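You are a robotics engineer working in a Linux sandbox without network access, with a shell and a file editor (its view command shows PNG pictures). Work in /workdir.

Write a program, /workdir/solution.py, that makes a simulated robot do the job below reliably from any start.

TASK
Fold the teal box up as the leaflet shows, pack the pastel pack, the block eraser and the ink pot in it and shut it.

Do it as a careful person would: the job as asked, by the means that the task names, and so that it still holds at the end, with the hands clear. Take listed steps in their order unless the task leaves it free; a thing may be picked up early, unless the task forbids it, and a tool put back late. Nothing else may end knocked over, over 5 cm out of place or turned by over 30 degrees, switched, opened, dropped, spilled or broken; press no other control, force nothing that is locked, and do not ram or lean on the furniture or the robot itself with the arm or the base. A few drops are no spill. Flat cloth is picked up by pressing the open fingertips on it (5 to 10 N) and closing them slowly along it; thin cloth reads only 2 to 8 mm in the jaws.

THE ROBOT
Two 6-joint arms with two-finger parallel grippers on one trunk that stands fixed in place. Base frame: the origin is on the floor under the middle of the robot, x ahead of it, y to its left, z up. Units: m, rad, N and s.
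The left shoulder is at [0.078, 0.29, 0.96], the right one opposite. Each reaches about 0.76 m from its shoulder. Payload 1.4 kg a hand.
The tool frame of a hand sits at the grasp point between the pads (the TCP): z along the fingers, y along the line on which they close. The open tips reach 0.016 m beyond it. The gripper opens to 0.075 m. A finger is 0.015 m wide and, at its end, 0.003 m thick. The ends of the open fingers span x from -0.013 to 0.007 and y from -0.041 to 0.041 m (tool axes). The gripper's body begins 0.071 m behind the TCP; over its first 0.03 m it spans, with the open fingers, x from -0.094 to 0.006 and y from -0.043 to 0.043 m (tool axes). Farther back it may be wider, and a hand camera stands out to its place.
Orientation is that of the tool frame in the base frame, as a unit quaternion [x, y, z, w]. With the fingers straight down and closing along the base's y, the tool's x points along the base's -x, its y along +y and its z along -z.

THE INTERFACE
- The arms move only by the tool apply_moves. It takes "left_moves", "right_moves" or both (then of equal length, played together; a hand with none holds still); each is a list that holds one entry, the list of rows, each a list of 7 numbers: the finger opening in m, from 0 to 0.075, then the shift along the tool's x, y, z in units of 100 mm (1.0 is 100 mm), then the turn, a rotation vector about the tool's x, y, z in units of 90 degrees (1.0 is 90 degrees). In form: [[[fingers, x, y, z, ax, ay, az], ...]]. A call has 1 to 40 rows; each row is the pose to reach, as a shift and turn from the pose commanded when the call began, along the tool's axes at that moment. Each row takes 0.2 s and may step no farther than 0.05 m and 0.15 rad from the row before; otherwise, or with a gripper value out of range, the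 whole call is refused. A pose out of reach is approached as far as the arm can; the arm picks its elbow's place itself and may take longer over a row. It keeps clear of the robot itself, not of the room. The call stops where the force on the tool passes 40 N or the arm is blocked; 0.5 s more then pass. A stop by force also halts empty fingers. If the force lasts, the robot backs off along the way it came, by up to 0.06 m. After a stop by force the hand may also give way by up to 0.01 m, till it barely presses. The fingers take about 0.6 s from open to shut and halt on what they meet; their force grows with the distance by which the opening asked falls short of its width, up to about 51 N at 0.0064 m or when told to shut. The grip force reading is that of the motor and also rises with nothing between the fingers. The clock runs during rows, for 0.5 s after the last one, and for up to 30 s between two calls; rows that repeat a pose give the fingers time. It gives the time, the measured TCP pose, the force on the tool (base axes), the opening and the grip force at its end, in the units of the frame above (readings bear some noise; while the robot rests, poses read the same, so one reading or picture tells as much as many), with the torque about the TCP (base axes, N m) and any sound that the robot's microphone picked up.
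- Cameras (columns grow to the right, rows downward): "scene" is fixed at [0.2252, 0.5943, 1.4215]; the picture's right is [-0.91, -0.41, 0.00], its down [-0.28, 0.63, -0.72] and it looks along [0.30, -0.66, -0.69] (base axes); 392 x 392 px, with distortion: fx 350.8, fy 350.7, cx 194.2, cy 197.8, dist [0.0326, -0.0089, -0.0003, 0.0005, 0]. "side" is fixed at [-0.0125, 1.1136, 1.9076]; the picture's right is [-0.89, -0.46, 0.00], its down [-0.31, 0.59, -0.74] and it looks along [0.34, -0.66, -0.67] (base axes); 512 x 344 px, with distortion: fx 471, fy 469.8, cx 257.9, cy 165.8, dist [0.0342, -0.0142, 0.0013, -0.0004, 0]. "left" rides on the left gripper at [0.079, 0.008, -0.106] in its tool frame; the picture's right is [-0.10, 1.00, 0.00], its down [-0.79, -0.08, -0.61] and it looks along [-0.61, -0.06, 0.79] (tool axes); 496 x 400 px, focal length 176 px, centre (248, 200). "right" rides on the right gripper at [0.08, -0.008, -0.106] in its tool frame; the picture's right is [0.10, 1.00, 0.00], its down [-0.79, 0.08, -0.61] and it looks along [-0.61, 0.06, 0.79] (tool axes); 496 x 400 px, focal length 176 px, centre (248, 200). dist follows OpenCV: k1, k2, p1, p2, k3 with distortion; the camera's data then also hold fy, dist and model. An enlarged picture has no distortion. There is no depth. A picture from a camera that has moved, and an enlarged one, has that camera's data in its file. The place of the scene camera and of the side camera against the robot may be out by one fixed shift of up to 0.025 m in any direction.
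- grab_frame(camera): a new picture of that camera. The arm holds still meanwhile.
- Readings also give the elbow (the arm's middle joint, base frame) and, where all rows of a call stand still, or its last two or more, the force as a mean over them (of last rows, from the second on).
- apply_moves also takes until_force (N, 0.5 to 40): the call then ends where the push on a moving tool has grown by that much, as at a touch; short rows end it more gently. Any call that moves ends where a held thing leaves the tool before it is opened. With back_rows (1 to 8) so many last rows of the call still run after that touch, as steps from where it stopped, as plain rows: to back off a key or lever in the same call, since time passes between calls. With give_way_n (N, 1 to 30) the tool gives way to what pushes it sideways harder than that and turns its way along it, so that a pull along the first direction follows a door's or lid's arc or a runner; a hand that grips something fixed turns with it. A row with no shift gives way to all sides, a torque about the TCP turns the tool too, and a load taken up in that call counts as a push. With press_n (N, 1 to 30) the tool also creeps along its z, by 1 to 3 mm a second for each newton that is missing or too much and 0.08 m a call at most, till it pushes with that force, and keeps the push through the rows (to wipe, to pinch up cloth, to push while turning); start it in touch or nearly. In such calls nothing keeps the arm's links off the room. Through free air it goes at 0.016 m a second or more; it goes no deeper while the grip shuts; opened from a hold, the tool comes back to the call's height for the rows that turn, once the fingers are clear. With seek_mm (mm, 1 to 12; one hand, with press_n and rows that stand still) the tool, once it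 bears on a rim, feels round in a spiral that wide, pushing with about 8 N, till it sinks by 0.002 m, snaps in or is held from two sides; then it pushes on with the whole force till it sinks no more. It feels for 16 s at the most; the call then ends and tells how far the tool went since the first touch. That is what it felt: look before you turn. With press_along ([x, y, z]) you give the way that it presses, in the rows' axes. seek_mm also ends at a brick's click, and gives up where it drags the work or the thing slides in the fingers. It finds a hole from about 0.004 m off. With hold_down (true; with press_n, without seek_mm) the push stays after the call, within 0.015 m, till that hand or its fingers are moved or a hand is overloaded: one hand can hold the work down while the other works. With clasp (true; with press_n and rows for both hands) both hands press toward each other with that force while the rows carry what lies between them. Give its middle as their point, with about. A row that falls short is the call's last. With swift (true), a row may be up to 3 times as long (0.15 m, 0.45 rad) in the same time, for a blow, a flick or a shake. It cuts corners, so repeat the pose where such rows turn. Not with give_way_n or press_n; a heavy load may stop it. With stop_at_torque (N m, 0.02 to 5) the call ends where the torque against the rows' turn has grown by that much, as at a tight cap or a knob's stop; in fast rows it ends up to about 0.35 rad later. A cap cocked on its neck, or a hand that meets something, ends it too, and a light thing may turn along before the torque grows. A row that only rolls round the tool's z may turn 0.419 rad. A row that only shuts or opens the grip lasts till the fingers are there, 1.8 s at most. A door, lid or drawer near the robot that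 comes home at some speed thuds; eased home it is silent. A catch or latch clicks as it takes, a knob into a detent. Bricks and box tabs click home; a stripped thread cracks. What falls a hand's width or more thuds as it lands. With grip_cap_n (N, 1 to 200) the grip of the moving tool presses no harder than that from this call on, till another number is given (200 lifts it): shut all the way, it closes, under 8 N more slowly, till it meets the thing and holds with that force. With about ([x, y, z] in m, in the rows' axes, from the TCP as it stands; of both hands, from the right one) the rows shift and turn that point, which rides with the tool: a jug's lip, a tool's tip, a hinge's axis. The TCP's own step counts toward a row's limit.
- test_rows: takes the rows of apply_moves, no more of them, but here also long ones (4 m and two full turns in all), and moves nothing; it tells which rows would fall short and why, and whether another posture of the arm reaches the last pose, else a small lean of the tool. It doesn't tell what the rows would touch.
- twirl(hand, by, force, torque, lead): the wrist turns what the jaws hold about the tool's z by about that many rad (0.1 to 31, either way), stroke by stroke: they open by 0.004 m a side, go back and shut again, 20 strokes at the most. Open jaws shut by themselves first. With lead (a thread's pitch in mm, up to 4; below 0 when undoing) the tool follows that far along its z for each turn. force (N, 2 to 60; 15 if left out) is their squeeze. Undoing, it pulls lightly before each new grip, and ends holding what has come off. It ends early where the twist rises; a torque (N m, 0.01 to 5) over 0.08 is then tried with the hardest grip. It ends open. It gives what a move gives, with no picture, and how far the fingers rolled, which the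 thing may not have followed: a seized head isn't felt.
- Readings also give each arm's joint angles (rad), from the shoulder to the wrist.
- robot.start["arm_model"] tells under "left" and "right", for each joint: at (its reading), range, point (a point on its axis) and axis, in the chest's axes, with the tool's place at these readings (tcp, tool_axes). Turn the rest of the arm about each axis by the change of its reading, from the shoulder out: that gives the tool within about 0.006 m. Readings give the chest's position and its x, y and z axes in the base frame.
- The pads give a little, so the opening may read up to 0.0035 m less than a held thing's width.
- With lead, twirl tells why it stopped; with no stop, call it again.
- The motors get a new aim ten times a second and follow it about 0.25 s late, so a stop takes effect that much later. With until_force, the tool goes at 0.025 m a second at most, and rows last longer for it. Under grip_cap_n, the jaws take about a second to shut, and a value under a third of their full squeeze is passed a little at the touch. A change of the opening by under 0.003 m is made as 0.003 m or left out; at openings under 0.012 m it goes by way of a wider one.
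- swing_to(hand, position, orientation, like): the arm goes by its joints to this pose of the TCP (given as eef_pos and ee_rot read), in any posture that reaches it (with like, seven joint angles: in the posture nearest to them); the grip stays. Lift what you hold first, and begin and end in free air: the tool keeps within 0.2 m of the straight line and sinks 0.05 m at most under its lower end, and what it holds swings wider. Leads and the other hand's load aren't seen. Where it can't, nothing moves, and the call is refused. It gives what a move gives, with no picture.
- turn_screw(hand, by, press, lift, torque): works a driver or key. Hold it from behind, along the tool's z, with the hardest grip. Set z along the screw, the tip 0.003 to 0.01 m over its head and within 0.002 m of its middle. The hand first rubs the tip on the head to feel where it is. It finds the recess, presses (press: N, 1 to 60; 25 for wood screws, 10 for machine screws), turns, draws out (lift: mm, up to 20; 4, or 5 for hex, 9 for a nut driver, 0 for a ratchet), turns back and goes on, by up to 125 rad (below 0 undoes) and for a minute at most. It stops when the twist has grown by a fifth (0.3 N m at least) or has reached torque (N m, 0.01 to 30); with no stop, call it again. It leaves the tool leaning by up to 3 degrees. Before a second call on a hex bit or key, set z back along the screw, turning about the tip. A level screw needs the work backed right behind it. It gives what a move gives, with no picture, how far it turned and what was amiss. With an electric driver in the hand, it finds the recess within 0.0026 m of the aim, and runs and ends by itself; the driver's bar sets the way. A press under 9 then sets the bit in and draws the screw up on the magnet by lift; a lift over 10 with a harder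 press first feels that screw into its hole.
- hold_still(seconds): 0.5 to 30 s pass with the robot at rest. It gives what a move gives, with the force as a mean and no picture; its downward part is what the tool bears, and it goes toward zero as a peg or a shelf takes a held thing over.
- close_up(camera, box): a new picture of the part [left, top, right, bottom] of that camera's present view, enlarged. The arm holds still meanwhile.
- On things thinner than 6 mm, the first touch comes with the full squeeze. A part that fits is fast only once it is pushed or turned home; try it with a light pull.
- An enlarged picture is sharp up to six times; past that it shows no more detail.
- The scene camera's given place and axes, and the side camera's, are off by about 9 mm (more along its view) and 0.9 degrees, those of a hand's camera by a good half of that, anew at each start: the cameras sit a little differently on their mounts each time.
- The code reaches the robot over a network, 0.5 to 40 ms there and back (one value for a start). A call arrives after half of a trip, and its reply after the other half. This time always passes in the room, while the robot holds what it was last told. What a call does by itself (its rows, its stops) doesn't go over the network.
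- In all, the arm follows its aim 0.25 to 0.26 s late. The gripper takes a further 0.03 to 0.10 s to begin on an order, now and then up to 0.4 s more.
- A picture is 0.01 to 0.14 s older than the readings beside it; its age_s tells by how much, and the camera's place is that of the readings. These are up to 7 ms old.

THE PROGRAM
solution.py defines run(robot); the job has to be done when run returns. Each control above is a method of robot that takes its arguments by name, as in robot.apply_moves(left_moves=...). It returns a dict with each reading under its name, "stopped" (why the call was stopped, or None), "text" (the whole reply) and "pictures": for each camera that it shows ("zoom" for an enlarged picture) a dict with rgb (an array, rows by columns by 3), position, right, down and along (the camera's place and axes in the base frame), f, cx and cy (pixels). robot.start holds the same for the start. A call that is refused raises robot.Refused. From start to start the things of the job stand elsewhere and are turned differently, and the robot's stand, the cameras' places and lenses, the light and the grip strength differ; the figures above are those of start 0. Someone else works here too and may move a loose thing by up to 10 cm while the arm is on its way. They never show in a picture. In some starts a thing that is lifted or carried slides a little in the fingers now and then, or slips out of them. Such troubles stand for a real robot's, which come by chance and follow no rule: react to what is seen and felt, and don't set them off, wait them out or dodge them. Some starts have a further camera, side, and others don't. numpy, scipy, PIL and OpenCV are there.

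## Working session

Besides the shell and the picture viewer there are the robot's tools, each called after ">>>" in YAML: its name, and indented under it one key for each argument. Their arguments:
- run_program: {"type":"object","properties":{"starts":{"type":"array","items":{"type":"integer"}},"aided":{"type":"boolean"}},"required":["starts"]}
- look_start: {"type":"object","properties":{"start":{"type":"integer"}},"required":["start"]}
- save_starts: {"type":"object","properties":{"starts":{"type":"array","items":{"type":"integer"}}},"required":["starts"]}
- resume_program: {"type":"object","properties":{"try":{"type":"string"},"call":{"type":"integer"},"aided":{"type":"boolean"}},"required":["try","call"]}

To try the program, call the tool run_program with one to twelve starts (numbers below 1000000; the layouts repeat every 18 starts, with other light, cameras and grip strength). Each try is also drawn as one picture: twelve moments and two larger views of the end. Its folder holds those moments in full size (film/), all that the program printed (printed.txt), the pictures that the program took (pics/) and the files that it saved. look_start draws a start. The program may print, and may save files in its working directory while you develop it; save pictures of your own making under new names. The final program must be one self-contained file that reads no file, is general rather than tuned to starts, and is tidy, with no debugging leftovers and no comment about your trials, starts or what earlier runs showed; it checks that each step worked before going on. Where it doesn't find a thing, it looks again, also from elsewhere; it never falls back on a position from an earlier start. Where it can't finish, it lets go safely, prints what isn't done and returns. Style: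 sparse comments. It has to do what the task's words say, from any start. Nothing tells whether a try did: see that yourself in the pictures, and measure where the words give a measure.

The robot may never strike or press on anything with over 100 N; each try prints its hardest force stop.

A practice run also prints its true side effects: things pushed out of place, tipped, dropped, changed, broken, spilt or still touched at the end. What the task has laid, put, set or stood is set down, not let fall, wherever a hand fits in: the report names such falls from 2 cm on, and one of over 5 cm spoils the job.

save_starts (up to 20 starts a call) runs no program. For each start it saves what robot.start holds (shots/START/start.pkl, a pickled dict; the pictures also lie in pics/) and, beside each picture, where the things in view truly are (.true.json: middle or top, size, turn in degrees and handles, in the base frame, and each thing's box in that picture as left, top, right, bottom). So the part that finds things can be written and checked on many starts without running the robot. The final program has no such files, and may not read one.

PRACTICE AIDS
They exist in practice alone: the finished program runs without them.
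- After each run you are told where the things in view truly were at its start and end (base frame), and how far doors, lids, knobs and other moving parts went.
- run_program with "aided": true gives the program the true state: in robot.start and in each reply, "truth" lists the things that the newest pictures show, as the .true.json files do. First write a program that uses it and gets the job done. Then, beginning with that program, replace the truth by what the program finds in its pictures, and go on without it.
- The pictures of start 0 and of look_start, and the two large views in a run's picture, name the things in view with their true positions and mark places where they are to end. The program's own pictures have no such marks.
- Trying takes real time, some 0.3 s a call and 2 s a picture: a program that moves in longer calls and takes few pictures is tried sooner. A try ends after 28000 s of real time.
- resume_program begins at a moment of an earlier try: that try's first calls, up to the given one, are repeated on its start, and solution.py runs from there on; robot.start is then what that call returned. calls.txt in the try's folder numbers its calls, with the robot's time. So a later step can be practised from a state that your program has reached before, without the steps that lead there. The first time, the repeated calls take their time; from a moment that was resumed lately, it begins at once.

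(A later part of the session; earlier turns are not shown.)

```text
truly, parts that move: teal box front wall turns from 90 (shut) to 0 (open) degrees: -0 at the start, -0 to 91.5 on the way, 89.3 at the end; teal box wall top turns from 90 (shut) to 0 (open) degrees: -0 at the start, -0 to 97.2 on the way, 85.9 at the end; teal box inner wall turns from 90 (shut) to 0 (open) degrees: -0 at the start, -0 to 110.1 on the way, 93.1 at the end; teal box left front ear turns from 90 (shut) to 0 (open) degrees: -0 at the start, -0 to 147.1 on the way, 89.5 at the end; teal box left side turns from 90 (shut) to 0 (open) degrees: 0 at the start, 0 to 132.7 on the way, 89.4 at the end; teal box right front ear turns from 90 (shut) to 0 (open) degrees: -0 at the start, -3.4 to 145.7 on the way, 89.5 at the end; teal box back wall turns from 90 (shut) to 0 (open) degrees: -0 at the start, -0.6 to 90.6 on the way, 49.3 at the end; teal box left back ear turns from 90 (shut) to 0 (open) degrees: 0 at the start, 0 to 146.1 on the way, 86.5 at the end
Setback while trying to shut the lid: the lid does not come down.
Setback while trying to shut the lid: the box was not found.
Setback while trying to shut the lid: the box was not found.
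Setback while trying to shut the lid: the box was not found.
Setback while trying to shut the lid: the box was not found.
Setback while trying to shut the lid: the box was not found.
Setback while trying to shut the lid: the box was not found.
Setback while trying to shut the lid: the box was not found.
Setback while trying to shut the lid: the box was not found.
Setback while trying to shut the lid: the box was not found.
Setback while trying to shut the lid: the box was not found.
Stopped: could not shut the lid. Not done: shut the lid.

start 30: the program ran to its end; ended at 1019 s after 489 calls; force stops 0; side effects: none; picture: runs/064_start30/film.png
truly, at the start (base frame, m): teal box middle [0.433, 0.058, 0.742], turned 87.0 degrees; pastel pack middle [0.268, -0.112, 0.748], turned 77.0 degrees; teal box inside top [0.432, 0.058, 0.743], turned 87.0 degrees; block eraser middle [0.353, -0.169, 0.748], turned 7.0 degrees; ink pot middle [0.378, -0.236, 0.755], turned 95.0 degrees; teal box lid middle [0.267, 0.068, 0.742], turned to 0.1 degrees (shut 90.0, open 0.0); teal box lid flap middle [0.191, 0.073, 0.742], turned to -0.0 degrees (shut 90.0, open 0.0); teal box back wall middle [0.348, 0.063, 0.742], turned to -0.0 degrees (shut 90.0, open 0.0); teal box right lid wing middle [0.272, 0.181, 0.742], turned to 0.0 degrees (shut 90.0, open 0.0); teal box left lid wing middle [0.258, -0.045, 0.742], turned to 0.0 degrees (shut 90.0, open 0.0); teal box right back ear middle [0.356, 0.186, 0.742], turned to 0.0 degrees (shut 90.0, open 0.0); teal box left back ear middle [0.341, -0.06, 0.742], turned to 0.0 degrees (shut 90.0, open 0.0); teal box right side middle [0.441, 0.181, 0.742], turned to -0.0 degrees (shut 90.0, open 0.0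); teal box left side middle [0.426, -0.065, 0.742], turned to -0.0 degrees (shut 90.0, open 0.0); folded red t-shirt middle [0.345, 0.32, 0.771], turned -89.0 degrees; folded red t-shirt middle [0.355, 0.324, 0.75], turned -91.0 degrees
truly, at the end (base frame, m): teal box middle [0.37, 0.099, 0.741], turned -89.0 degrees; pastel pack middle [0.369, 0.049, 0.751], turned -179.0 degrees; teal box inside top [0.372, 0.099, 0.743], turned -89.0 degrees; block eraser middle [0.383, 0.121, 0.751], turned -74.0 degrees; ink pot middle [0.353, 0.155, 0.758], turned -179.0 degrees; folded red t-shirt middle [0.328, 0.341, 0.771], turned -79.0 degrees; folded red t-shirt middle [0.355, 0.336, 0.75], turned -90.0 degrees; painting t-shirt middle [0.417, 0.574, 0.766], its own corners (two of the hem, then the upper outer ends) [[0.435, 0.566, 0.741], [0.401, 0.625, 0.741], [0.379, 0.661, 0.745], [0.483, 0.501, 0.741]], the middle of its top edge [0.417, 0.689, 0.741], 24% lying open; teal box left lid wing middle [0.373, 0.196, 0.771], turned to 90.1 degrees (shut 90.0, open 0.0); teal box left side middle [0.369, 0.201, 0.763], turned to 89.0 degrees (shut 90.0, open 0.0); teal box left front ear middle [0.308, 0.173, 0.763], turned to 89.5 degrees (shut 90.0, open 0.0); teal box left back ear middle [0.43, 0.178, 0.763], turned to 89.3 degrees (shut 90.0, open 0.0); teal box wall top middle [0.309, 0.099, 0.785], turned to 86.5 degrees (shut 90.0, open 0.0); teal box lid flap middle [0.317, 0.099, 0.772], turned to 88.1 degrees (shut 90.0, open 0.0); teal box lid middle [0.377, 0.099, 0.787], turned to 90.9 degrees (shut 90.0, open 0.0); teal box front wall middle [0.306, 0.099, 0.763], turned to 89.3 degrees (shut 90.0, open 0.0)
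truly, parts that move: teal box lid turns from 90 (shut) to 0 (open) degrees: 0.1 at the start, -0.5 to 90.9 on the way, 90.9 at the end; teal box lid flap turns from 90 (shut) to 0 (open) degrees: -0 at the start, -0 to 116.5 on the way, 88.1 at the end; teal box back wall turns from 90 (shut) to 0 (open) degrees: -0 at the start, -0.8 to 90.6 on the way, 86.8 at the end; teal box right lid wing turns from 90 (shut) to 0 (open) degrees: 0 at the start, 0 to 153 on the way, 91.2 at the end; teal box left lid wing turns from 90 (shut) to 0 (open) degrees: 0 at the start, 0 to 151.5 on the way, 90.1 at the end; teal box right back ear turns from 90 (shut) to 0 (open) degrees: 0 at the start, 0 to 148.2 on the way, 89.3 at the end; teal box left back ear turns from 90 (shut) to 0 (open) degrees: 0 at the start, -3.2 to 146.1 on the way, 89.3 at the end; teal box right side turns from 90 (shut) to 0 (open) degrees: -0 at the start, -0 to 133.3 on the way, 89 at the end
The box is folded, packed and shut.

start 33: the program ran to its end; ended at 1289 s after 631 calls; force stops 0; side effects: none; picture: runs/064_start33/film.png
truly, at the start (base frame, m): teal box middle [0.399, 0.13, 0.741], turned -80.0 degrees; pastel pack middle [0.305, -0.082, 0.748], turned -77.0 degrees; teal box inside top [0.401, 0.13, 0.743], turned -80.0 degrees; block eraser middle [0.453, -0.114, 0.748], turned 121.0 degrees; ink pot middle [0.527, -0.081, 0.755], turned 158.0 degrees; teal box left side middle [0.377, 0.251, 0.741], turned to 0.0 degrees (shut 90.0, open 0.0); teal box left front ear middle [0.29, 0.235, 0.741], turned to -0.0 degrees (shut 90.0, open 0.0); teal box front wall middle [0.315, 0.114, 0.741], turned to -0.0 degrees (shut 90.0, open 0.0);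 teal box wall top middle [0.29, 0.11, 0.741], turned to -0.0 degrees (shut 90.0, open 0.0); teal box inner wall middle [0.266, 0.105, 0.741], turned to 0.0 degrees (shut 90.0, open 0.0); teal box left back ear middle [0.461, 0.266, 0.741], turned to 0.0 degrees (shut 90.0, open 0.0); teal box back wall middle [0.483, 0.145, 0.741], turned to -0.0 degrees (shut 90.0, open 0.0); teal box right side middle [0.421, 0.009, 0.741], turned to 0.0 degrees (shut 90.0, open 0.0); teal box right front ear middle [0.335, -0.007, 0.741], turned to -0.0 degrees (shut 90.0, open 0.0); folded red t-shirt middle [0.395, 0.42, 0.771], turned -89.0 degrees; teal box left lid wing middle [0.545, 0.271, 0.741], turned to 0.0 degrees (shut 90.0, open 0.0)
truly, at the end (base frame, m): teal box middle [0.312, 0.089, 0.742], turned -90.0 degrees; pastel pack middle [0.305, -0.084, 0.748], turned -78.0 degrees; teal box inside top [0.314, 0.089, 0.743], turned -90.0 degrees; block eraser middle [0.453, -0.114, 0.748], turned 121.0 degrees; ink pot middle [0.532, -0.082, 0.755], turned 156.0 degrees; folded red t-shirt middle [0.395, 0.421, 0.771], turned -89.0 degrees; folded red t-shirt middle [0.405, 0.424, 0.75], turned -91.0 degrees; teal box left side middle [0.313, 0.19, 0.763], turned to 89.0 degrees (shut 90.0, open 0.0); teal box left front ear middle [0.252, 0.164, 0.763], turned to 89.5 degrees (shut 90.0, open 0.0); teal box left back ear middle [0.375, 0.166, 0.763], turned to 87.0 degrees (shut 90.0, open 0.0); teal box left lid wing middle [0.482, 0.184, 0.757], turned to 93.4 degrees (shut 90.0, open 0.0); teal box wall top middle [0.251, 0.089, 0.785], turned to 88.5 degrees (shut 90.0, open 0.0); teal box inner wall middle [0.255, 0.089, 0.764], turned to 90.6 degrees (shut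 90.0, open 0.0); teal box front wall middle [0.248, 0.089, 0.763], turned to 89.3 degrees (shut 90.0, open 0.0); painting t-shirt middle [0.467, 0.674, 0.766], its own corners (two of the hem, then the upper outer ends) [[0.485, 0.666, 0.741], [0.451, 0.725, 0.741], [0.429, 0.761, 0.745], [0.533, 0.601, 0.741]], the middle of its top edge [0.467, 0.789, 0.741], 24% lying open; teal box back wall middle [0.398, 0.088, 0.742], turned to -0.0 degrees (shut 90.0, open 0.0)
truly, parts that move: teal box left side turns from 90 (shut) to 0 (open) degrees: 0 at the start, 0 to 136.1 on the way, 89 at the end; teal box left front ear turns from 90 (shut) to 0 (open) degrees: -0 at the start, -3.5 to 146 on the way, 89.5 at the end; teal box front wall turns from 90 (shut) to 0 (open) degrees: -0 at the start, -0 to 91.4 on the way, 89.3 at the end; teal box wall top turns from 90 (shut) to 0 (open) degrees: -0 at the start, -0 to 90.4 on the way, 88.5 at the end; teal box inner wall turns from 90 (shut) to 0 (open) degrees: 0 at the start, 0 to 111.1 on the way, 90.6 at the end; teal box left back ear turns from 90 (shut) to 0 (open) degrees: 0 at the start, -3.5 to 147.7 on the way, 87 at the end; teal box back wall turns from 90 (shut) to 0 (open) degrees: -0 at the start, -0.4 to 11.5 on the way, -0 at the end; teal box right side turns from 90 (shut) to 0 (open) degrees: 0 at the start, 0 to 135.8 on the way, 89 at the end
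Setback while trying to fold in the right wing: a move was cut short.
Setback while trying to fold in the right wing: a move was cut short.
Setback while trying to fold in the right wing: a move was cut short.
Setback while trying to fold in the right wing: a move was cut short.
Stopped: could not fold in the right wing. Not done: fold in the right wing, raise the back wall, fold in the flap, pack the things, shut the lid.

start 21: the program ran to its end; ended at 1037 s after 489 calls; force stops 0; side effects: none; picture: runs/064_start21/film.png
truly, at the start (base frame, m): teal box middle [0.388, 0.128, 0.741], turned -123.0 degrees; pastel pack middle [0.601, -0.08, 0.75], turned 126.0 degrees; teal box inside top [0.39, 0.127, 0.743], turned -123.0 degrees; block eraser middle [0.405, -0.102, 0.748], turned 88.0 degrees; ink pot middle [0.501, -0.127, 0.755], turned 72.0 degrees; teal box front wall middle [0.317, 0.175, 0.741], turned to 0.0 degrees (shut 90.0, open 0.0); teal box wall top middle [0.296, 0.189, 0.741], turned to 0.0 degrees (shut 90.0, open 0.0); teal box inner wall middle [0.275, 0.202, 0.741], turned to 0.0 degrees (shut 90.0, open 0.0); teal box right front ear middle [0.248, 0.073, 0.741], turned to 0.0 degrees (shut 90.0, open 0.0); teal box right back ear middle [0.392, -0.021, 0.741], turned to 0.0 degrees (shut 90.0, open 0.0); teal box right side middle [0.321, 0.025, 0.741], turned to 0.0 degrees (shut 90.0, open 0.0); teal box right lid wing middle [0.468, -0.059, 0.741], turned to 0.0 degrees (shut 90.0, open 0.0); teal box left front ear middle [0.382, 0.279, 0.741], turned to -0.0 degrees (shut 90.0, open 0.0); teal box back wall middle [0.46, 0.081, 0.742], turned to 0.0 degrees (shut 90.0, open 0.0); teal box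 left side middle [0.456, 0.231, 0.741], turned to -0.0 degrees (shut 90.0, open 0.0); teal box left back ear middle [0.527, 0.184, 0.742], turned to 0.0 degrees (shut 90.0, open 0.0)
truly, at the end (base frame, m): teal box middle [0.36, 0.093, 0.741], turned -91.0 degrees; pastel pack middle [0.355, 0.041, 0.751], turned 179.0 degrees; teal box inside top [0.362, 0.093, 0.743], turned -91.0 degrees; block eraser middle [0.371, 0.116, 0.751], turned 104.0 degrees; ink pot middle [0.347, 0.162, 0.758], turned 89.0 degrees; folded red t-shirt middle [0.445, 0.42, 0.771], turned -89.0 degrees; folded red t-shirt middle [0.455, 0.424, 0.75], turned -91.0 degrees; teal box left lid wing middle [0.366, 0.191, 0.771], turned to 87.8 degrees (shut 90.0, open 0.0); teal box left side middle [0.362, 0.195, 0.763], turned to 89.0 degrees (shut 90.0, open 0.0); teal box left front ear middle [0.301, 0.169, 0.763], turned to 89.5 degrees (shut 90.0, open 0.0); teal box left back ear middle [0.423, 0.169, 0.763], turned to 89.3 degrees (shut 90.0, open 0.0); teal box wall top middle [0.299, 0.094, 0.785], turned to 86.4 degrees (shut 90.0, open 0.0); teal box lid flap middle [0.308, 0.094, 0.771], turned to 88.0 degrees (shut 90.0, open 0.0); teal box lid middle [0.368, 0.093, 0.787], turned to 91.1 degrees (shut 90.0, open 0.0); teal box front wall middle [0.296, 0.094, 0.763], turned to 89.3 degrees (shut 90.0, open 0.0); teal box inner wall middle [0.303, 0.094, 0.764], turned to 92.6 degrees (shut 90.0, open 0.0)
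truly, parts that move: teal box front wall turns from 90 (shut) to 0 (open) degrees: 0 at the start, 0 to 91.5 on the way, 89.3 at the end; teal box wall top turns from 90 (shut) to 0 (open) degrees: 0 at the start, 0 to 93.4 on the way, 86.4 at the end; teal box inner wall turns from 90 (shut) to 0 (open) degrees: 0 at the start, 0 to 111 on the way, 92.6 at the end; teal box right front ear turns from 90 (shut) to 0 (open) degrees: 0 at the start, -2.7 to 145.7 on the way, 89.5 at the end; teal box right back ear turns from 90 (shut) to 0 (open) degrees: 0 at the start, -2.7 to 145.2 on the way, 89.3 at the end; teal box right side turns from 90 (shut) to 0 (open) degrees: 0 at the start, 0 to 135.7 on the way, 89 at the end; teal box right lid wing turns from 90 (shut) to 0 (open) degrees: 0 at the start, 0 to 157.3 on the way, 93.6 at the end; teal box left front ear turns from 90 (shut) to 0 (open) degrees: -0 at the start, -0.9 to 144.6 on the way, 89.5 at the end
The box is folded, packed and shut.

start 23: the program ran to its end; ended at 1177 s after 533 calls; force stops 0; side effects: none; picture: runs/064_start23/film.png
truly, at the start (base frame, m): teal box middle [0.379, 0.108, 0.741], turned -84.0 degrees; pastel pack middle [0.395, -0.077, 0.748], turned 130.0 degrees; teal box inside top [0.38, 0.108, 0.743], turned -84.0 degrees; block eraser middle [0.549, -0.085, 0.748], turned 147.0 degrees; ink pot middle [0.652, -0.001, 0.755], turned 108.0 degrees; teal box right front ear middle [0.305, -0.024, 0.741], turned to -0.0 degrees (shut 90.0, open 0.0); teal box inner wall middle [0.245, 0.093, 0.741], turned to -0.0 degrees (shut 90.0, open 0.0); teal box wall top middle [0.269, 0.095, 0.741], turned to -0.0 degrees (shut 90.0, open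 0.0); teal box front wall middle [0.294, 0.098, 0.741], turned to -0.0 degrees (shut 90.0, open 0.0); teal box right side middle [0.392, -0.015, 0.741], turned to 0.0 degrees (shut 90.0, open 0.0); teal box left front ear middle [0.278, 0.22, 0.741], turned to -0.0 degrees (shut 90.0, open 0.0); teal box left side middle [0.365, 0.23, 0.741], turned to 0.0 degrees (shut 90.0, open 0.0); teal box right back ear middle [0.477, -0.005, 0.741], turned to 0.0 degrees (shut 90.0, open 0.0); teal box back wall middle [0.464, 0.117, 0.741], turned to -0.0 degrees (shut 90.0, open 0.0); teal box left back ear middle [0.45, 0.239, 0.741], turned to 0.0 degrees (shut 90.0, open 0.0); teal box right lid wing middle [0.559, 0.014, 0.741], turned to 0.0 degrees (shut 90.0, open 0.0)
truly, at the end (base frame, m): teal box middle [0.354, 0.148, 0.741], turned -89.0 degrees; pastel pack middle [0.352, 0.101, 0.751], turned 90.0 degrees; teal box inside top [0.356, 0.148, 0.743], turned -89.0 degrees; block eraser middle [0.378, 0.161, 0.751], turned 150.0 degrees; ink pot middle [0.652, -0.001, 0.755], turned 108.0 degrees; teal box left side middle [0.353, 0.25, 0.763], turned to 89.6 degrees (shut 90.0, open 0.0); teal box left front ear middle [0.292, 0.222, 0.763], turned to 89.5 degrees (shut 90.0, open 0.0); teal box left lid wing middle [0.49, 0.247, 0.819], turned to 88.0 degrees (shut 90.0, open 0.0); folded red t-shirt middle [0.495, 0.471, 0.771], turned -89.0 degrees; teal box left back ear middle [0.415, 0.226, 0.763], turned to 86.1 degrees (shut 90.0, open 0.0); teal box wall top middle [0.293, 0.147, 0.785], turned to 86.7 degrees (shut 90.0, open 0.0); teal box front wall middle [0.29, 0.147, 0.763], turned to 89.3 degrees (shut 90.0, open 0.0); folded red t-shirt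 middle [0.505, 0.475, 0.75], turned -91.0 degrees; teal box inner wall middle [0.297, 0.147, 0.764], turned to 92.4 degrees (shut 90.0, open 0.0); teal box back wall middle [0.435, 0.149, 0.755], turned to 38.4 degrees (shut 90.0, open 0.0); teal box lid middle [0.498, 0.149, 0.804], turned to -0.6 degrees (shut 90.0, open 0.0)
truly, parts that move: teal box right front ear turns from 90 (shut) to 0 (open) degrees: -0 at the start, -3.6 to 144.4 on the way, 89.5 at the end; teal box inner wall turns from 90 (shut) to 0 (open) degrees: -0 at the start, -0 to 110.7 on the way, 92.4 at the end; teal box wall top turns from 90 (shut) to 0 (open) degrees: -0 at the start, -0 to 95.8 on the way, 86.7 at the end; teal box front wall turns from 90 (shut) to 0 (open) degrees: -0 at the start, -0 to 91.5 on the way, 89.3 at the end; teal box right side turns from 90 (shut) to 0 (open) degrees: 0 at the start, 0 to 136.1 on the way, 88.9 at the end; teal box left front ear turns from 90 (shut) to 0 (open) degrees: -0 at the start, -1 to 144.9 on the way, 89.5 at the end; teal box left side turns from 90 (shut) to 0 (open) degrees: 0 at the start, 0 to 134.7 on the way, 89.6 at the end; teal box right back ear turns from 90 (shut) to 0 (open) degrees: 0 at the start, -3.6 to 145 on the way, 84.9 at the end
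Setback while trying to pack the things: no hand reaches.
Setback while trying to pack the things: no hand reaches.
Setback while trying to pack the things: the box is not seen where it should be.
Setback while trying to pack the things: the box is not seen where it should be.
Setback while trying to pack the things: the box is not seen where it should be.
Setback while trying to pack the things: no hand reaches.
Setback while trying to pack the things: no hand reaches.
Setback while trying to pack the things: no hand reaches.
Setback while trying to pack the things: no hand reaches.
Setback while trying to pack the things: no hand reaches.
Stopped: could not pack the things. Not done: pack the things, shut the lid.

start 24: the program ran to its end; ended at 1166 s after 550 calls; force stops 0; side effects: none; picture: runs/064_start24/film.png
truly, at the start (base frame, m): teal box middle [0.417, 0.035, 0.741], turned -59.0 degrees; pastel pack middle [0.273, -0.193, 0.748], turned 177.0 degrees; teal box inside top [0.419, 0.035, 0.743], turned -59.0 degrees; block eraser middle [0.384, -0.196, 0.748], turned 89.0 degrees; ink pot middle [0.57, -0.221, 0.755], turned 40.0 degrees; teal box left front ear middle [0.279, 0.095, 0.741], turned to -0.0 degrees (shut 90.0, open 0.0); teal box inner wall middle [0.301, -0.035, 0.741], turned to 0.0 degrees (shut 90.0, open 0.0); teal box wall top middle [0.322, -0.022, 0.741], turned to -0.0 degrees (shut 90.0, open 0.0); teal box front wall middle [0.343, -0.009, 0.741], turned to -0.0 degrees (shut 90.0, open 0.0); teal box left side middle [0.354, 0.14, 0.741], turned to 0.0 degrees (shut 90.0, open 0.0); teal box right front ear middle [0.405, -0.116, 0.741], turned to -0.0 degrees (shut 90.0, open 0.0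); teal box left back ear middle [0.427, 0.184, 0.741], turned to 0.0 degrees (shut 90.0, open 0.0); teal box back wall middle [0.491, 0.079, 0.741], turned to -0.0 degrees (shut 90.0, open 0.0); teal box right side middle [0.48, -0.071, 0.741], turned to 0.0 degrees (shut 90.0, open 0.0); teal box right back ear middle [0.553, -0.027, 0.741], turned to 0.0 degrees (shut 90.0, open 0.0); folded red t-shirt middle [0.395, 0.32, 0.771], turned -89.0 degrees
truly, at the end (base frame, m): teal box middle [0.306, 0.119, 0.741], turned -111.0 degrees; pastel pack middle [0.294, 0.08, 0.751], turned 159.0 degrees; teal box inside top [0.307, 0.119, 0.743], turned -111.0 degrees; block eraser middle [0.341, 0.14, 0.751], turned 84.0 degrees; ink pot middle [0.293, 0.169, 0.758], turned -70.0 degrees; folded red t-shirt middle [0.396, 0.326, 0.771], turned -90.0 degrees; folded red t-shirt middle [0.405, 0.326, 0.75], turned -91.0 degrees; teal box left lid wing middle [0.344, 0.208, 0.776], turned to 90.0 degrees (shut 90.0, open 0.0); teal box left front ear middle [0.277, 0.211, 0.764], turned to 89.5 degrees (shut 90.0, open 0.0); teal box left side middle [0.343, 0.214, 0.763], turned to 88.9 degrees (shut 90.0, open 0.0); teal box wall top middle [0.249, 0.142, 0.785], turned to 85.4 degrees (shut 90.0, open 0.0); teal box lid flap middle [0.257, 0.138, 0.782], turned to 90.5 degrees (shut 90.0, open 0.0); painting t-shirt middle [0.467, 0.574, 0.766], its own corners (two of the hem, then the upper outer ends) [[0.485, 0.566, 0.741], [0.451, 0.625, 0.741], [0.429, 0.661, 0.745], [0.533, 0.501, 0.741]], the middle of its top edge [0.467, 0.689, 0.741], 24% lying open; teal box left back ear middle [0.391, 0.169, 0.763], turned to 89.2 degrees (shut 90.0, open 0.0); teal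 box front wall middle [0.246, 0.143, 0.763], turned to 89.3 degrees (shut 90.0, open 0.0); teal box inner wall middle [0.253, 0.14, 0.764], turned to 93.6 degrees (shut 90.0, open 0.0)
truly, parts that move: teal box left front ear turns from 90 (shut) to 0 (open) degrees: -0 at the start, -0 to 146.2 on the way, 89.5 at the end; teal box inner wall turns from 90 (shut) to 0 (open) degrees: 0 at the start, 0 to 110.2 on the way, 93.6 at the end; teal box wall top turns from 90 (shut) to 0 (open) degrees: -0 at the start, -0 to 96.4 on the way, 85.4 at the end; teal box front wall turns from 90 (shut) to 0 (open) degrees: -0 at the start, -0 to 91.5 on the way, 89.3 at the end; teal box left side turns from 90 (shut) to 0 (open) degrees: 0 at the start, 0 to 132.3 on the way, 88.9 at the end; teal box right front ear turns from 90 (shut) to 0 (open) degrees: -0 at the start, -2.9 to 144.5 on the way, 89.5 at the end; teal box left back ear turns from 90 (shut) to 0 (open) degrees: 0 at the start, 0 to 145.7 on the way, 89.2 at the end; teal box back wall turns from 90 (shut) to 0 (open) degrees: -0 at the start, -0.6 to 90.6 on the way, 86.4 at the end
Setback while trying to fold in the left wing: a move was cut short.
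Setback while trying to fold in the flap: the left hand does not reach.
Setback while trying to fold in the flap: the left hand does not reach.
Setback while trying to shut the lid: the box is not seen where it should be.
The box is folded, packed and shut.

start 28: the program ran to its end; ended at 1016 s after 487 calls; force stops 0; side effects: none; picture: runs/064_start28/film.png
truly, at the start (base frame, m): teal box middle [0.465, 0.128, 0.741], turned -80.0 degrees; pastel pack middle [0.355, -0.077, 0.748], turned 88.0 degrees; teal box inside top [0.467, 0.128, 0.743], turned -80.0 degrees; block eraser middle [0.487, -0.122, 0.748], turned 38.0 degrees; ink pot middle [0.608, -0.138, 0.755], turned -144.0 degrees; teal box right front ear middle [0.4, -0.008, 0.741], turned to -0.0 degrees (shut 90.0, open 0.0); teal box inner wall middle [0.332, 0.105, 0.741], turned to 0.0 degrees (shut 90.0, open 0.0); teal box wall top middle [0.356, 0.109, 0.741], turned to -0.0 degrees (shut 90.0, open 0.0); teal box front wall middle [0.381, 0.113, 0.741], turned to -0.0 degrees (shut 90.0, open 0.0); teal box right side middle [0.487, 0.007, 0.741], turned to 0.0 degrees (shut 90.0, open 0.0); teal box left front ear middle [0.358, 0.234, 0.741], turned to -0.0 degrees (shut 90.0, open 0.0); teal box left side middle [0.444, 0.249, 0.741], turned to 0.0 degrees (shut 90.0, open 0.0); teal box right back ear middle [0.57, 0.022, 0.741], turned to 0.0 degrees (shut 90.0, open 0.0); teal box back wall middle [0.55, 0.143, 0.741], turned to -0.0 degrees (shut 90.0, open 0.0); teal box left back ear middle [0.528, 0.264, 0.741], turned to 0.0 degrees (shut 90.0, open 0.0); teal box right lid wing middle [0.651, 0.046, 0.741], turned to 0.0 degrees (shut 90.0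, open 0.0)
truly, at the end (base frame, m): teal box middle [0.347, 0.106, 0.741], turned -88.0 degrees; pastel pack middle [0.351, 0.06, 0.751], turned -178.0 degrees; teal box inside top [0.349, 0.106, 0.743], turned -88.0 degrees; block eraser middle [0.353, 0.138, 0.751], turned -15.0 degrees; ink pot middle [0.322, 0.16, 0.758], turned -104.0 degrees; teal box left lid wing middle [0.347, 0.203, 0.77], turned to 89.4 degrees (shut 90.0, open 0.0); teal box left side middle [0.343, 0.208, 0.763], turned to 89.0 degrees (shut 90.0, open 0.0); folded red t-shirt middle [0.495, 0.42, 0.771], turned -89.0 degrees; teal box left front ear middle [0.283, 0.179, 0.763], turned to 89.5 degrees (shut 90.0, open 0.0); folded red t-shirt middle [0.505, 0.424, 0.75], turned -91.0 degrees; teal box left back ear middle [0.405, 0.186, 0.763], turned to 89.3 degrees (shut 90.0, open 0.0); teal box wall top middle [0.286, 0.104, 0.785], turned to 88.0 degrees (shut 90.0, open 0.0); teal box lid middle [0.354, 0.106, 0.786], turned to 91.8 degrees (shut 90.0, open 0.0); teal box lid flap middle [0.294, 0.104, 0.77], turned to 87.4 degrees (shut 90.0, open 0.0); teal box front wall middle [0.283, 0.104, 0.763], turned to 89.3 degrees (shut 90.0, open 0.0); teal box inner wall middle [0.29, 0.104, 0.764], turned to 91.1 degrees (shut 90.0, open 0.0)
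truly, parts that move: teal box right front ear turns from 90 (shut) to 0 (open) degrees: -0 at the start, -3.2 to 146.9 on the way, 89.5 at the end; teal box inner wall turns from 90 (shut) to 0 (open) degrees: 0 at the start, 0 to 110.4 on the way, 91.1 at the end; teal box wall top turns from 90 (shut) to 0 (open) degrees: -0 at the start, -0 to 97.1 on the way, 88 at the end; teal box front wall turns from 90 (shut) to 0 (open) degrees: -0 at the start, -0 to 91.6 on the way, 89.3 at the end; teal box right side turns from 90 (shut) to 0 (open) degrees: 0 at the start, 0 to 135.9 on the way, 89.3 at the end; teal box left front ear turns from 90 (shut) to 0 (open) degrees: -0 at the start, -0 to 144.8 on the way, 89.5 at the end; teal box left side turns from 90 (shut) to 0 (open) degrees: 0 at the start, 0 to 133.4 on the way, 89 at the end; teal box right back ear turns from 90 (shut) to 0 (open) degrees: 0 at the start, -3.2 to 145.9 on the way, 89.3 at the end
The box is folded, packed and shut.

start 29: the program ran to its end; ended at 1037 s after 478 calls; force stops 0; side effects: none; picture: runs/064_start29/film.png
truly, at the start (base frame, m): teal box middle [0.314, 0.078, 0.741], turned -88.0 degrees; pastel pack middle [0.311, -0.136, 0.748], turned -70.0 degrees; teal box inside top [0.316, 0.078, 0.743], turned -88.0 degrees; block eraser middle [0.223, -0.132, 0.748], turned -16.0 degrees; ink pot middle [0.503, -0.103, 0.755], turned -67.0 degrees; teal box left back ear middle [0.395, 0.204, 0.741], turned to 0.0 degrees (shut 90.0, open 0.0); teal box left side middle [0.31, 0.201, 0.741], turned to 0.0 degrees (shut 90.0, open 0.0); teal box back wall middle [0.4, 0.081, 0.741], turned to -0.0 degrees (shut 90.0, open 0.0);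 teal box left lid wing middle [0.479, 0.196, 0.741], turned to 0.0 degrees (shut 90.0, open 0.0); teal box left front ear middle [0.222, 0.198, 0.741], turned to -0.0 degrees (shut 90.0, open 0.0); teal box lid middle [0.48, 0.083, 0.741], turned to -0.0 degrees (shut 90.0, open 0.0); teal box front wall middle [0.228, 0.075, 0.741], turned to -0.0 degrees (shut 90.0, open 0.0); teal box wall top middle [0.204, 0.075, 0.741], turned to -0.0 degrees (shut 90.0, open 0.0); teal box right side middle [0.318, -0.045, 0.741], turned to 0.0 degrees (shut 90.0, open 0.0); teal box right front ear middle [0.23, -0.048, 0.741], turned to -0.0 degrees (shut 90.0, open 0.0); teal box inner wall middle [0.179, 0.074, 0.741], turned to -0.0 degrees (shut 90.0, open 0.0)
truly, at the end (base frame, m): teal box middle [0.366, 0.098, 0.741], turned -90.0 degrees; pastel pack middle [0.365, 0.046, 0.751], turned -1.0 degrees; teal box inside top [0.368, 0.098, 0.743], turned -90.0 degrees; block eraser middle [0.389, 0.119, 0.751], turned -15.0 degrees; ink pot middle [0.343, 0.128, 0.758], turned -106.0 degrees; folded red t-shirt middle [0.395, 0.42, 0.771], turned -89.0 degrees; folded red t-shirt middle [0.405, 0.424, 0.75], turned -91.0 degrees; teal box left lid wing middle [0.37, 0.195, 0.771], turned to 90.5 degrees (shut 90.0, open 0.0); teal box left side middle [0.366, 0.2, 0.763], turned to 89.1 degrees (shut 90.0, open 0.0); teal box left front ear middle [0.305, 0.173, 0.763], turned to 89.5 degrees (shut 90.0, open 0.0); teal box left back ear middle [0.427, 0.176, 0.763], turned to 89.3 degrees (shut 90.0, open 0.0); teal box wall top middle [0.305, 0.098, 0.785], turned to 84.0 degrees (shut 90.0, open 0.0); teal box lid flap middle [0.313, 0.098, 0.772], turned to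 88.2 degrees (shut 90.0, open 0.0); teal box lid middle [0.373, 0.098, 0.787], turned to 90.8 degrees (shut 90.0, open 0.0); teal box inner wall middle [0.309, 0.098, 0.764], turned to 95.0 degrees (shut 90.0, open 0.0); teal box front wall middle [0.302, 0.098, 0.763], turned to 89.3 degrees (shut 90.0, open 0.0)
truly, parts that move: teal box left back ear turns from 90 (shut) to 0 (open) degrees: 0 at the start, 0 to 147.2 on the way, 89.3 at the end; teal box left side turns from 90 (shut) to 0 (open) degrees: 0 at the start, 0 to 131 on the way, 89.1 at the end; teal box back wall turns from 90 (shut) to 0 (open) degrees: -0 at the start, -0.8 to 90.6 on the way, 86.9 at the end; teal box left lid wing turns from 90 (shut) to 0 (open) degrees: 0 at the start, 0 to 153 on the way, 90.5 at the end; teal box left front ear turns from 90 (shut) to 0 (open) degrees: -0 at the start, -0 to 143.9 on the way, 89.5 at the end; teal box lid turns from 90 (shut) to 0 (open) degrees: -0 at the start, -5 to 90.8 on the way, 90.8 at the end; teal box front wall turns from 90 (shut) to 0 (open) degrees: -0 at the start, -0 to 91.5 on the way, 89.3 at the end; teal box wall top turns from 90 (shut) to 0 (open) degrees: -0 at the start, -0 to 92.6 on the way, 84 at the end
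The box is folded, packed and shut.

start 31: the program ran to its end; ended at 1057 s after 486 calls; force stops 0; side effects: none; picture: runs/064_start31/film.png
truly, at the start (base frame, m): teal box middle [0.392, 0.167, 0.742], turned -108.0 degrees; pastel pack middle [0.302, -0.051, 0.748], turned 155.0 degrees; teal box inside top [0.394, 0.166, 0.743], turned -108.0 degrees; block eraser middle [0.578, -0.058, 0.748], turned -28.0 degrees; ink pot middle [0.397, -0.092, 0.755], turned 95.0 degrees; teal box front wall middle [0.311, 0.193, 0.742], turned to -0.1 degrees (shut 90.0, open 0.0); teal box wall top middle [0.287, 0.201, 0.742], turned to 0.0 degrees (shut 90.0, open 0.0); teal box inner wall middle [0.264, 0.209, 0.742], turned to 0.0 degrees (shut 90.0, open 0.0); teal box left front ear middle [0.347, 0.311, 0.742], turned to -0.0 degrees (shut 90.0, open 0.0); teal box left side middle [0.431, 0.284, 0.742], turned to -0.0 degrees (shut 90.0, open 0.0); teal box right front ear middle [0.27, 0.077, 0.742], turned to -0.0 degrees (shut 90.0, open 0.0); teal box back wall middle [0.474, 0.14, 0.742], turned to -0.0 degrees (shut 90.0, open 0.0); teal box right side middle [0.354, 0.05, 0.742], turned to -0.0 degrees (shut 90.0, open 0.0); teal box left back ear middle [0.511, 0.257, 0.742], turned to 0.0 degrees (shut 90.0, open 0.0); folded red t-shirt middle [0.395, 0.42, 0.771], turned -89.0 degrees; teal box right back ear middle [0.435, 0.023, 0.742], turned to 0.0 degrees (shut 90.0, open 0.0)
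truly, at the end (base frame, m): teal box middle [0.303, 0.134, 0.741], turned -103.0 degrees; pastel pack middle [0.294, 0.087, 0.751], turned 167.0 degrees; teal box inside top [0.305, 0.134, 0.743], turned -103.0 degrees; block eraser middle [0.324, 0.155, 0.751], turned -101.0 degrees; ink pot middle [0.277, 0.182, 0.758], turned 76.0 degrees; folded red t-shirt middle [0.395, 0.42, 0.771], turned -89.0 degrees; folded red t-shirt middle [0.405, 0.424, 0.75], turned -91.0 degrees; teal box left lid wing middle [0.328, 0.228, 0.776], turned to 91.0 degrees (shut 90.0, open 0.0); teal box left side middle [0.325, 0.234, 0.763], turned to 89.3 degrees (shut 90.0, open 0.0); teal box left front ear middle [0.26, 0.221, 0.763], turned to 89.5 degrees (shut 90.0, open 0.0); teal box left back ear middle [0.38, 0.197, 0.763], turned to 89.3 degrees (shut 90.0, open 0.0); teal box wall top middle [0.244, 0.148, 0.785], turned to 87.3 degrees (shut 90.0, open 0.0); teal box lid flap middle [0.252, 0.146, 0.781], turned to 90.3 degrees (shut 90.0, open 0.0); teal box lid middle [0.311, 0.133, 0.791], turned to 87.0 degrees (shut 90.0, open 0.0); teal box front wall middle [0.24, 0.149, 0.763], turned to 89.3 degrees (shut 90.0, open 0.0); teal box inner wall middle [0.247, 0.147, 0.764], turned to 91.7 degrees (shut 90.0, open 0.0)
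truly, parts that move: teal box front wall turns from 90 (shut) to 0 (open) degrees: -0.1 at the start, -0.1 to 91.5 on the way, 89.3 at the end; teal box wall top turns from 90 (shut) to 0 (open) degrees: 0 at the start, 0 to 97.3 on the way, 87.3 at the end; teal box inner wall turns from 90 (shut) to 0 (open) degrees: 0 at the start, 0 to 110.3 on the way, 91.7 at the end; teal box left front ear turns from 90 (shut) to 0 (open) degrees: -0 at the start, -2.2 to 144.6 on the way, 89.5 at the end; teal box left side turns from 90 (shut) to 0 (open) degrees: -0 at the start, -0 to 135.5 on the way, 89.3 at the end; teal box right front ear turns from 90 (shut) to 0 (open) degrees: -0 at the start, -2.1 to 147.9 on the way, 89.5 at the end; teal box back wall turns from 90 (shut) to 0 (open) degrees: -0 at the start, -0.6 to 90.6 on the way, 86.5 at the end; teal box right side turns from 90 (shut) to 0 (open) degrees: -0 at the start, -0 to 135.4 on the way, 89.2 at the end
The box is folded, packed and shut.

start 34: the program ran to its end; ended at 1025 s after 486 calls; force stops 0; side effects: none; picture: runs/064_start34/film.png
truly, at the start (base frame, m): teal box middle [0.284, 0.128, 0.741], turned -83.0 degrees; pastel pack middle [0.255, -0.095, 0.748], turned -92.0 degrees; teal box inside top [0.285, 0.128, 0.743], turned -83.0 degrees; block eraser middle [0.361, -0.113, 0.748], turned 58.0 degrees; ink pot middle [0.473, -0.073, 0.755], turned -172.0 degrees; teal box back wall middle [0.369, 0.138, 0.741], turned to -0.0 degrees (shut 90.0, open 0.0); teal box front wall middle [0.198, 0.118, 0.741], turned to -0.0 degrees (shut 90.0, open 0.0); teal box right side middle [0.298, 0.005, 0.741], turned to 0.0 degrees (shut 90.0, open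 0.0); teal box right back ear middle [0.382, 0.015, 0.741], turned to 0.0 degrees (shut 90.0, open 0.0); teal box left side middle [0.27, 0.25, 0.741], turned to 0.0 degrees (shut 90.0, open 0.0); teal box wall top middle [0.174, 0.115, 0.741], turned to -0.0 degrees (shut 90.0, open 0.0); teal box lid middle [0.449, 0.147, 0.741], turned to -0.0 degrees (shut 90.0, open 0.0); teal box left back ear middle [0.354, 0.26, 0.741], turned to 0.0 degrees (shut 90.0, open 0.0); teal box inner wall middle [0.149, 0.112, 0.741], turned to -0.0 degrees (shut 90.0, open 0.0); teal box right front ear middle [0.21, -0.005, 0.741], turned to -0.0 degrees (shut 90.0, open 0.0); teal box left front ear middle [0.182, 0.24, 0.741], turned to -0.0 degrees (shut 90.0, open 0.0)
truly, at the end (base frame, m): teal box middle [0.343, 0.095, 0.741], turned -93.0 degrees; pastel pack middle [0.339, 0.044, 0.751], turned -3.0 degrees; teal box inside top [0.345, 0.095, 0.743], turned -93.0 degrees; block eraser middle [0.352, 0.125, 0.751], turned 176.0 degrees; folded red t-shirt middle [0.395, 0.42, 0.771], turned -89.0 degrees; folded red t-shirt middle [0.405, 0.424, 0.75], turned -91.0 degrees; teal box left side middle [0.349, 0.197, 0.763], turned to 89.8 degrees (shut 90.0, open 0.0); teal box left lid wing middle [0.354, 0.192, 0.765], turned to 88.6 degrees (shut 90.0, open 0.0); teal box left front ear middle [0.286, 0.173, 0.763], turned to 89.5 degrees (shut 90.0, open 0.0); teal box left back ear middle [0.408, 0.169, 0.763], turned to 89.4 degrees (shut 90.0, open 0.0); teal box wall top middle [0.282, 0.099, 0.785], turned to 88.4 degrees (shut 90.0, open 0.0); teal box lid middle [0.35, 0.095, 0.781], turned to 95.9 degrees (shut 90.0, open 0.0); teal box front wall middle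 [0.279, 0.099, 0.763], turned to 89.3 degrees (shut 90.0, open 0.0); teal box inner wall middle [0.286, 0.099, 0.764], turned to 90.6 degrees (shut 90.0, open 0.0); teal box lid flap middle [0.29, 0.098, 0.761], turned to 83.6 degrees (shut 90.0, open 0.0); painting t-shirt middle [0.467, 0.674, 0.766], its own corners (two of the hem, then the upper outer ends) [[0.485, 0.666, 0.741], [0.451, 0.725, 0.741], [0.429, 0.761, 0.745], [0.533, 0.601, 0.741]], the middle of its top edge [0.467, 0.789, 0.741], 24% lying open
truly, parts that move: teal box back wall turns from 90 (shut) to 0 (open) degrees: -0 at the start, -0.7 to 90.6 on the way, 87.3 at the end; teal box front wall turns from 90 (shut) to 0 (open) degrees: -0 at the start, -0 to 91.5 on the way, 89.3 at the end; teal box right side turns from 90 (shut) to 0 (open) degrees: 0 at the start, 0 to 135.8 on the way, 89.8 at the end; teal box right back ear turns from 90 (shut) to 0 (open) degrees: 0 at the start, -2.9 to 146 on the way, 89.4 at the end; teal box left side turns from 90 (shut) to 0 (open) degrees: 0 at the start, 0 to 131.8 on the way, 89.8 at the end; teal box wall top turns from 90 (shut) to 0 (open) degrees: -0 at the start, -0 to 97.6 on the way, 88.4 at the end; teal box lid turns from 90 (shut) to 0 (open) degrees: -0 at the start, -0.6 to 95.9 on the way, 95.9 at the end; teal box left back ear turns from 90 (shut) to 0 (open) degrees: 0 at the start, 0 to 146.7 on the way, 89.4 at the end
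The box is folded, packed and shut.
```

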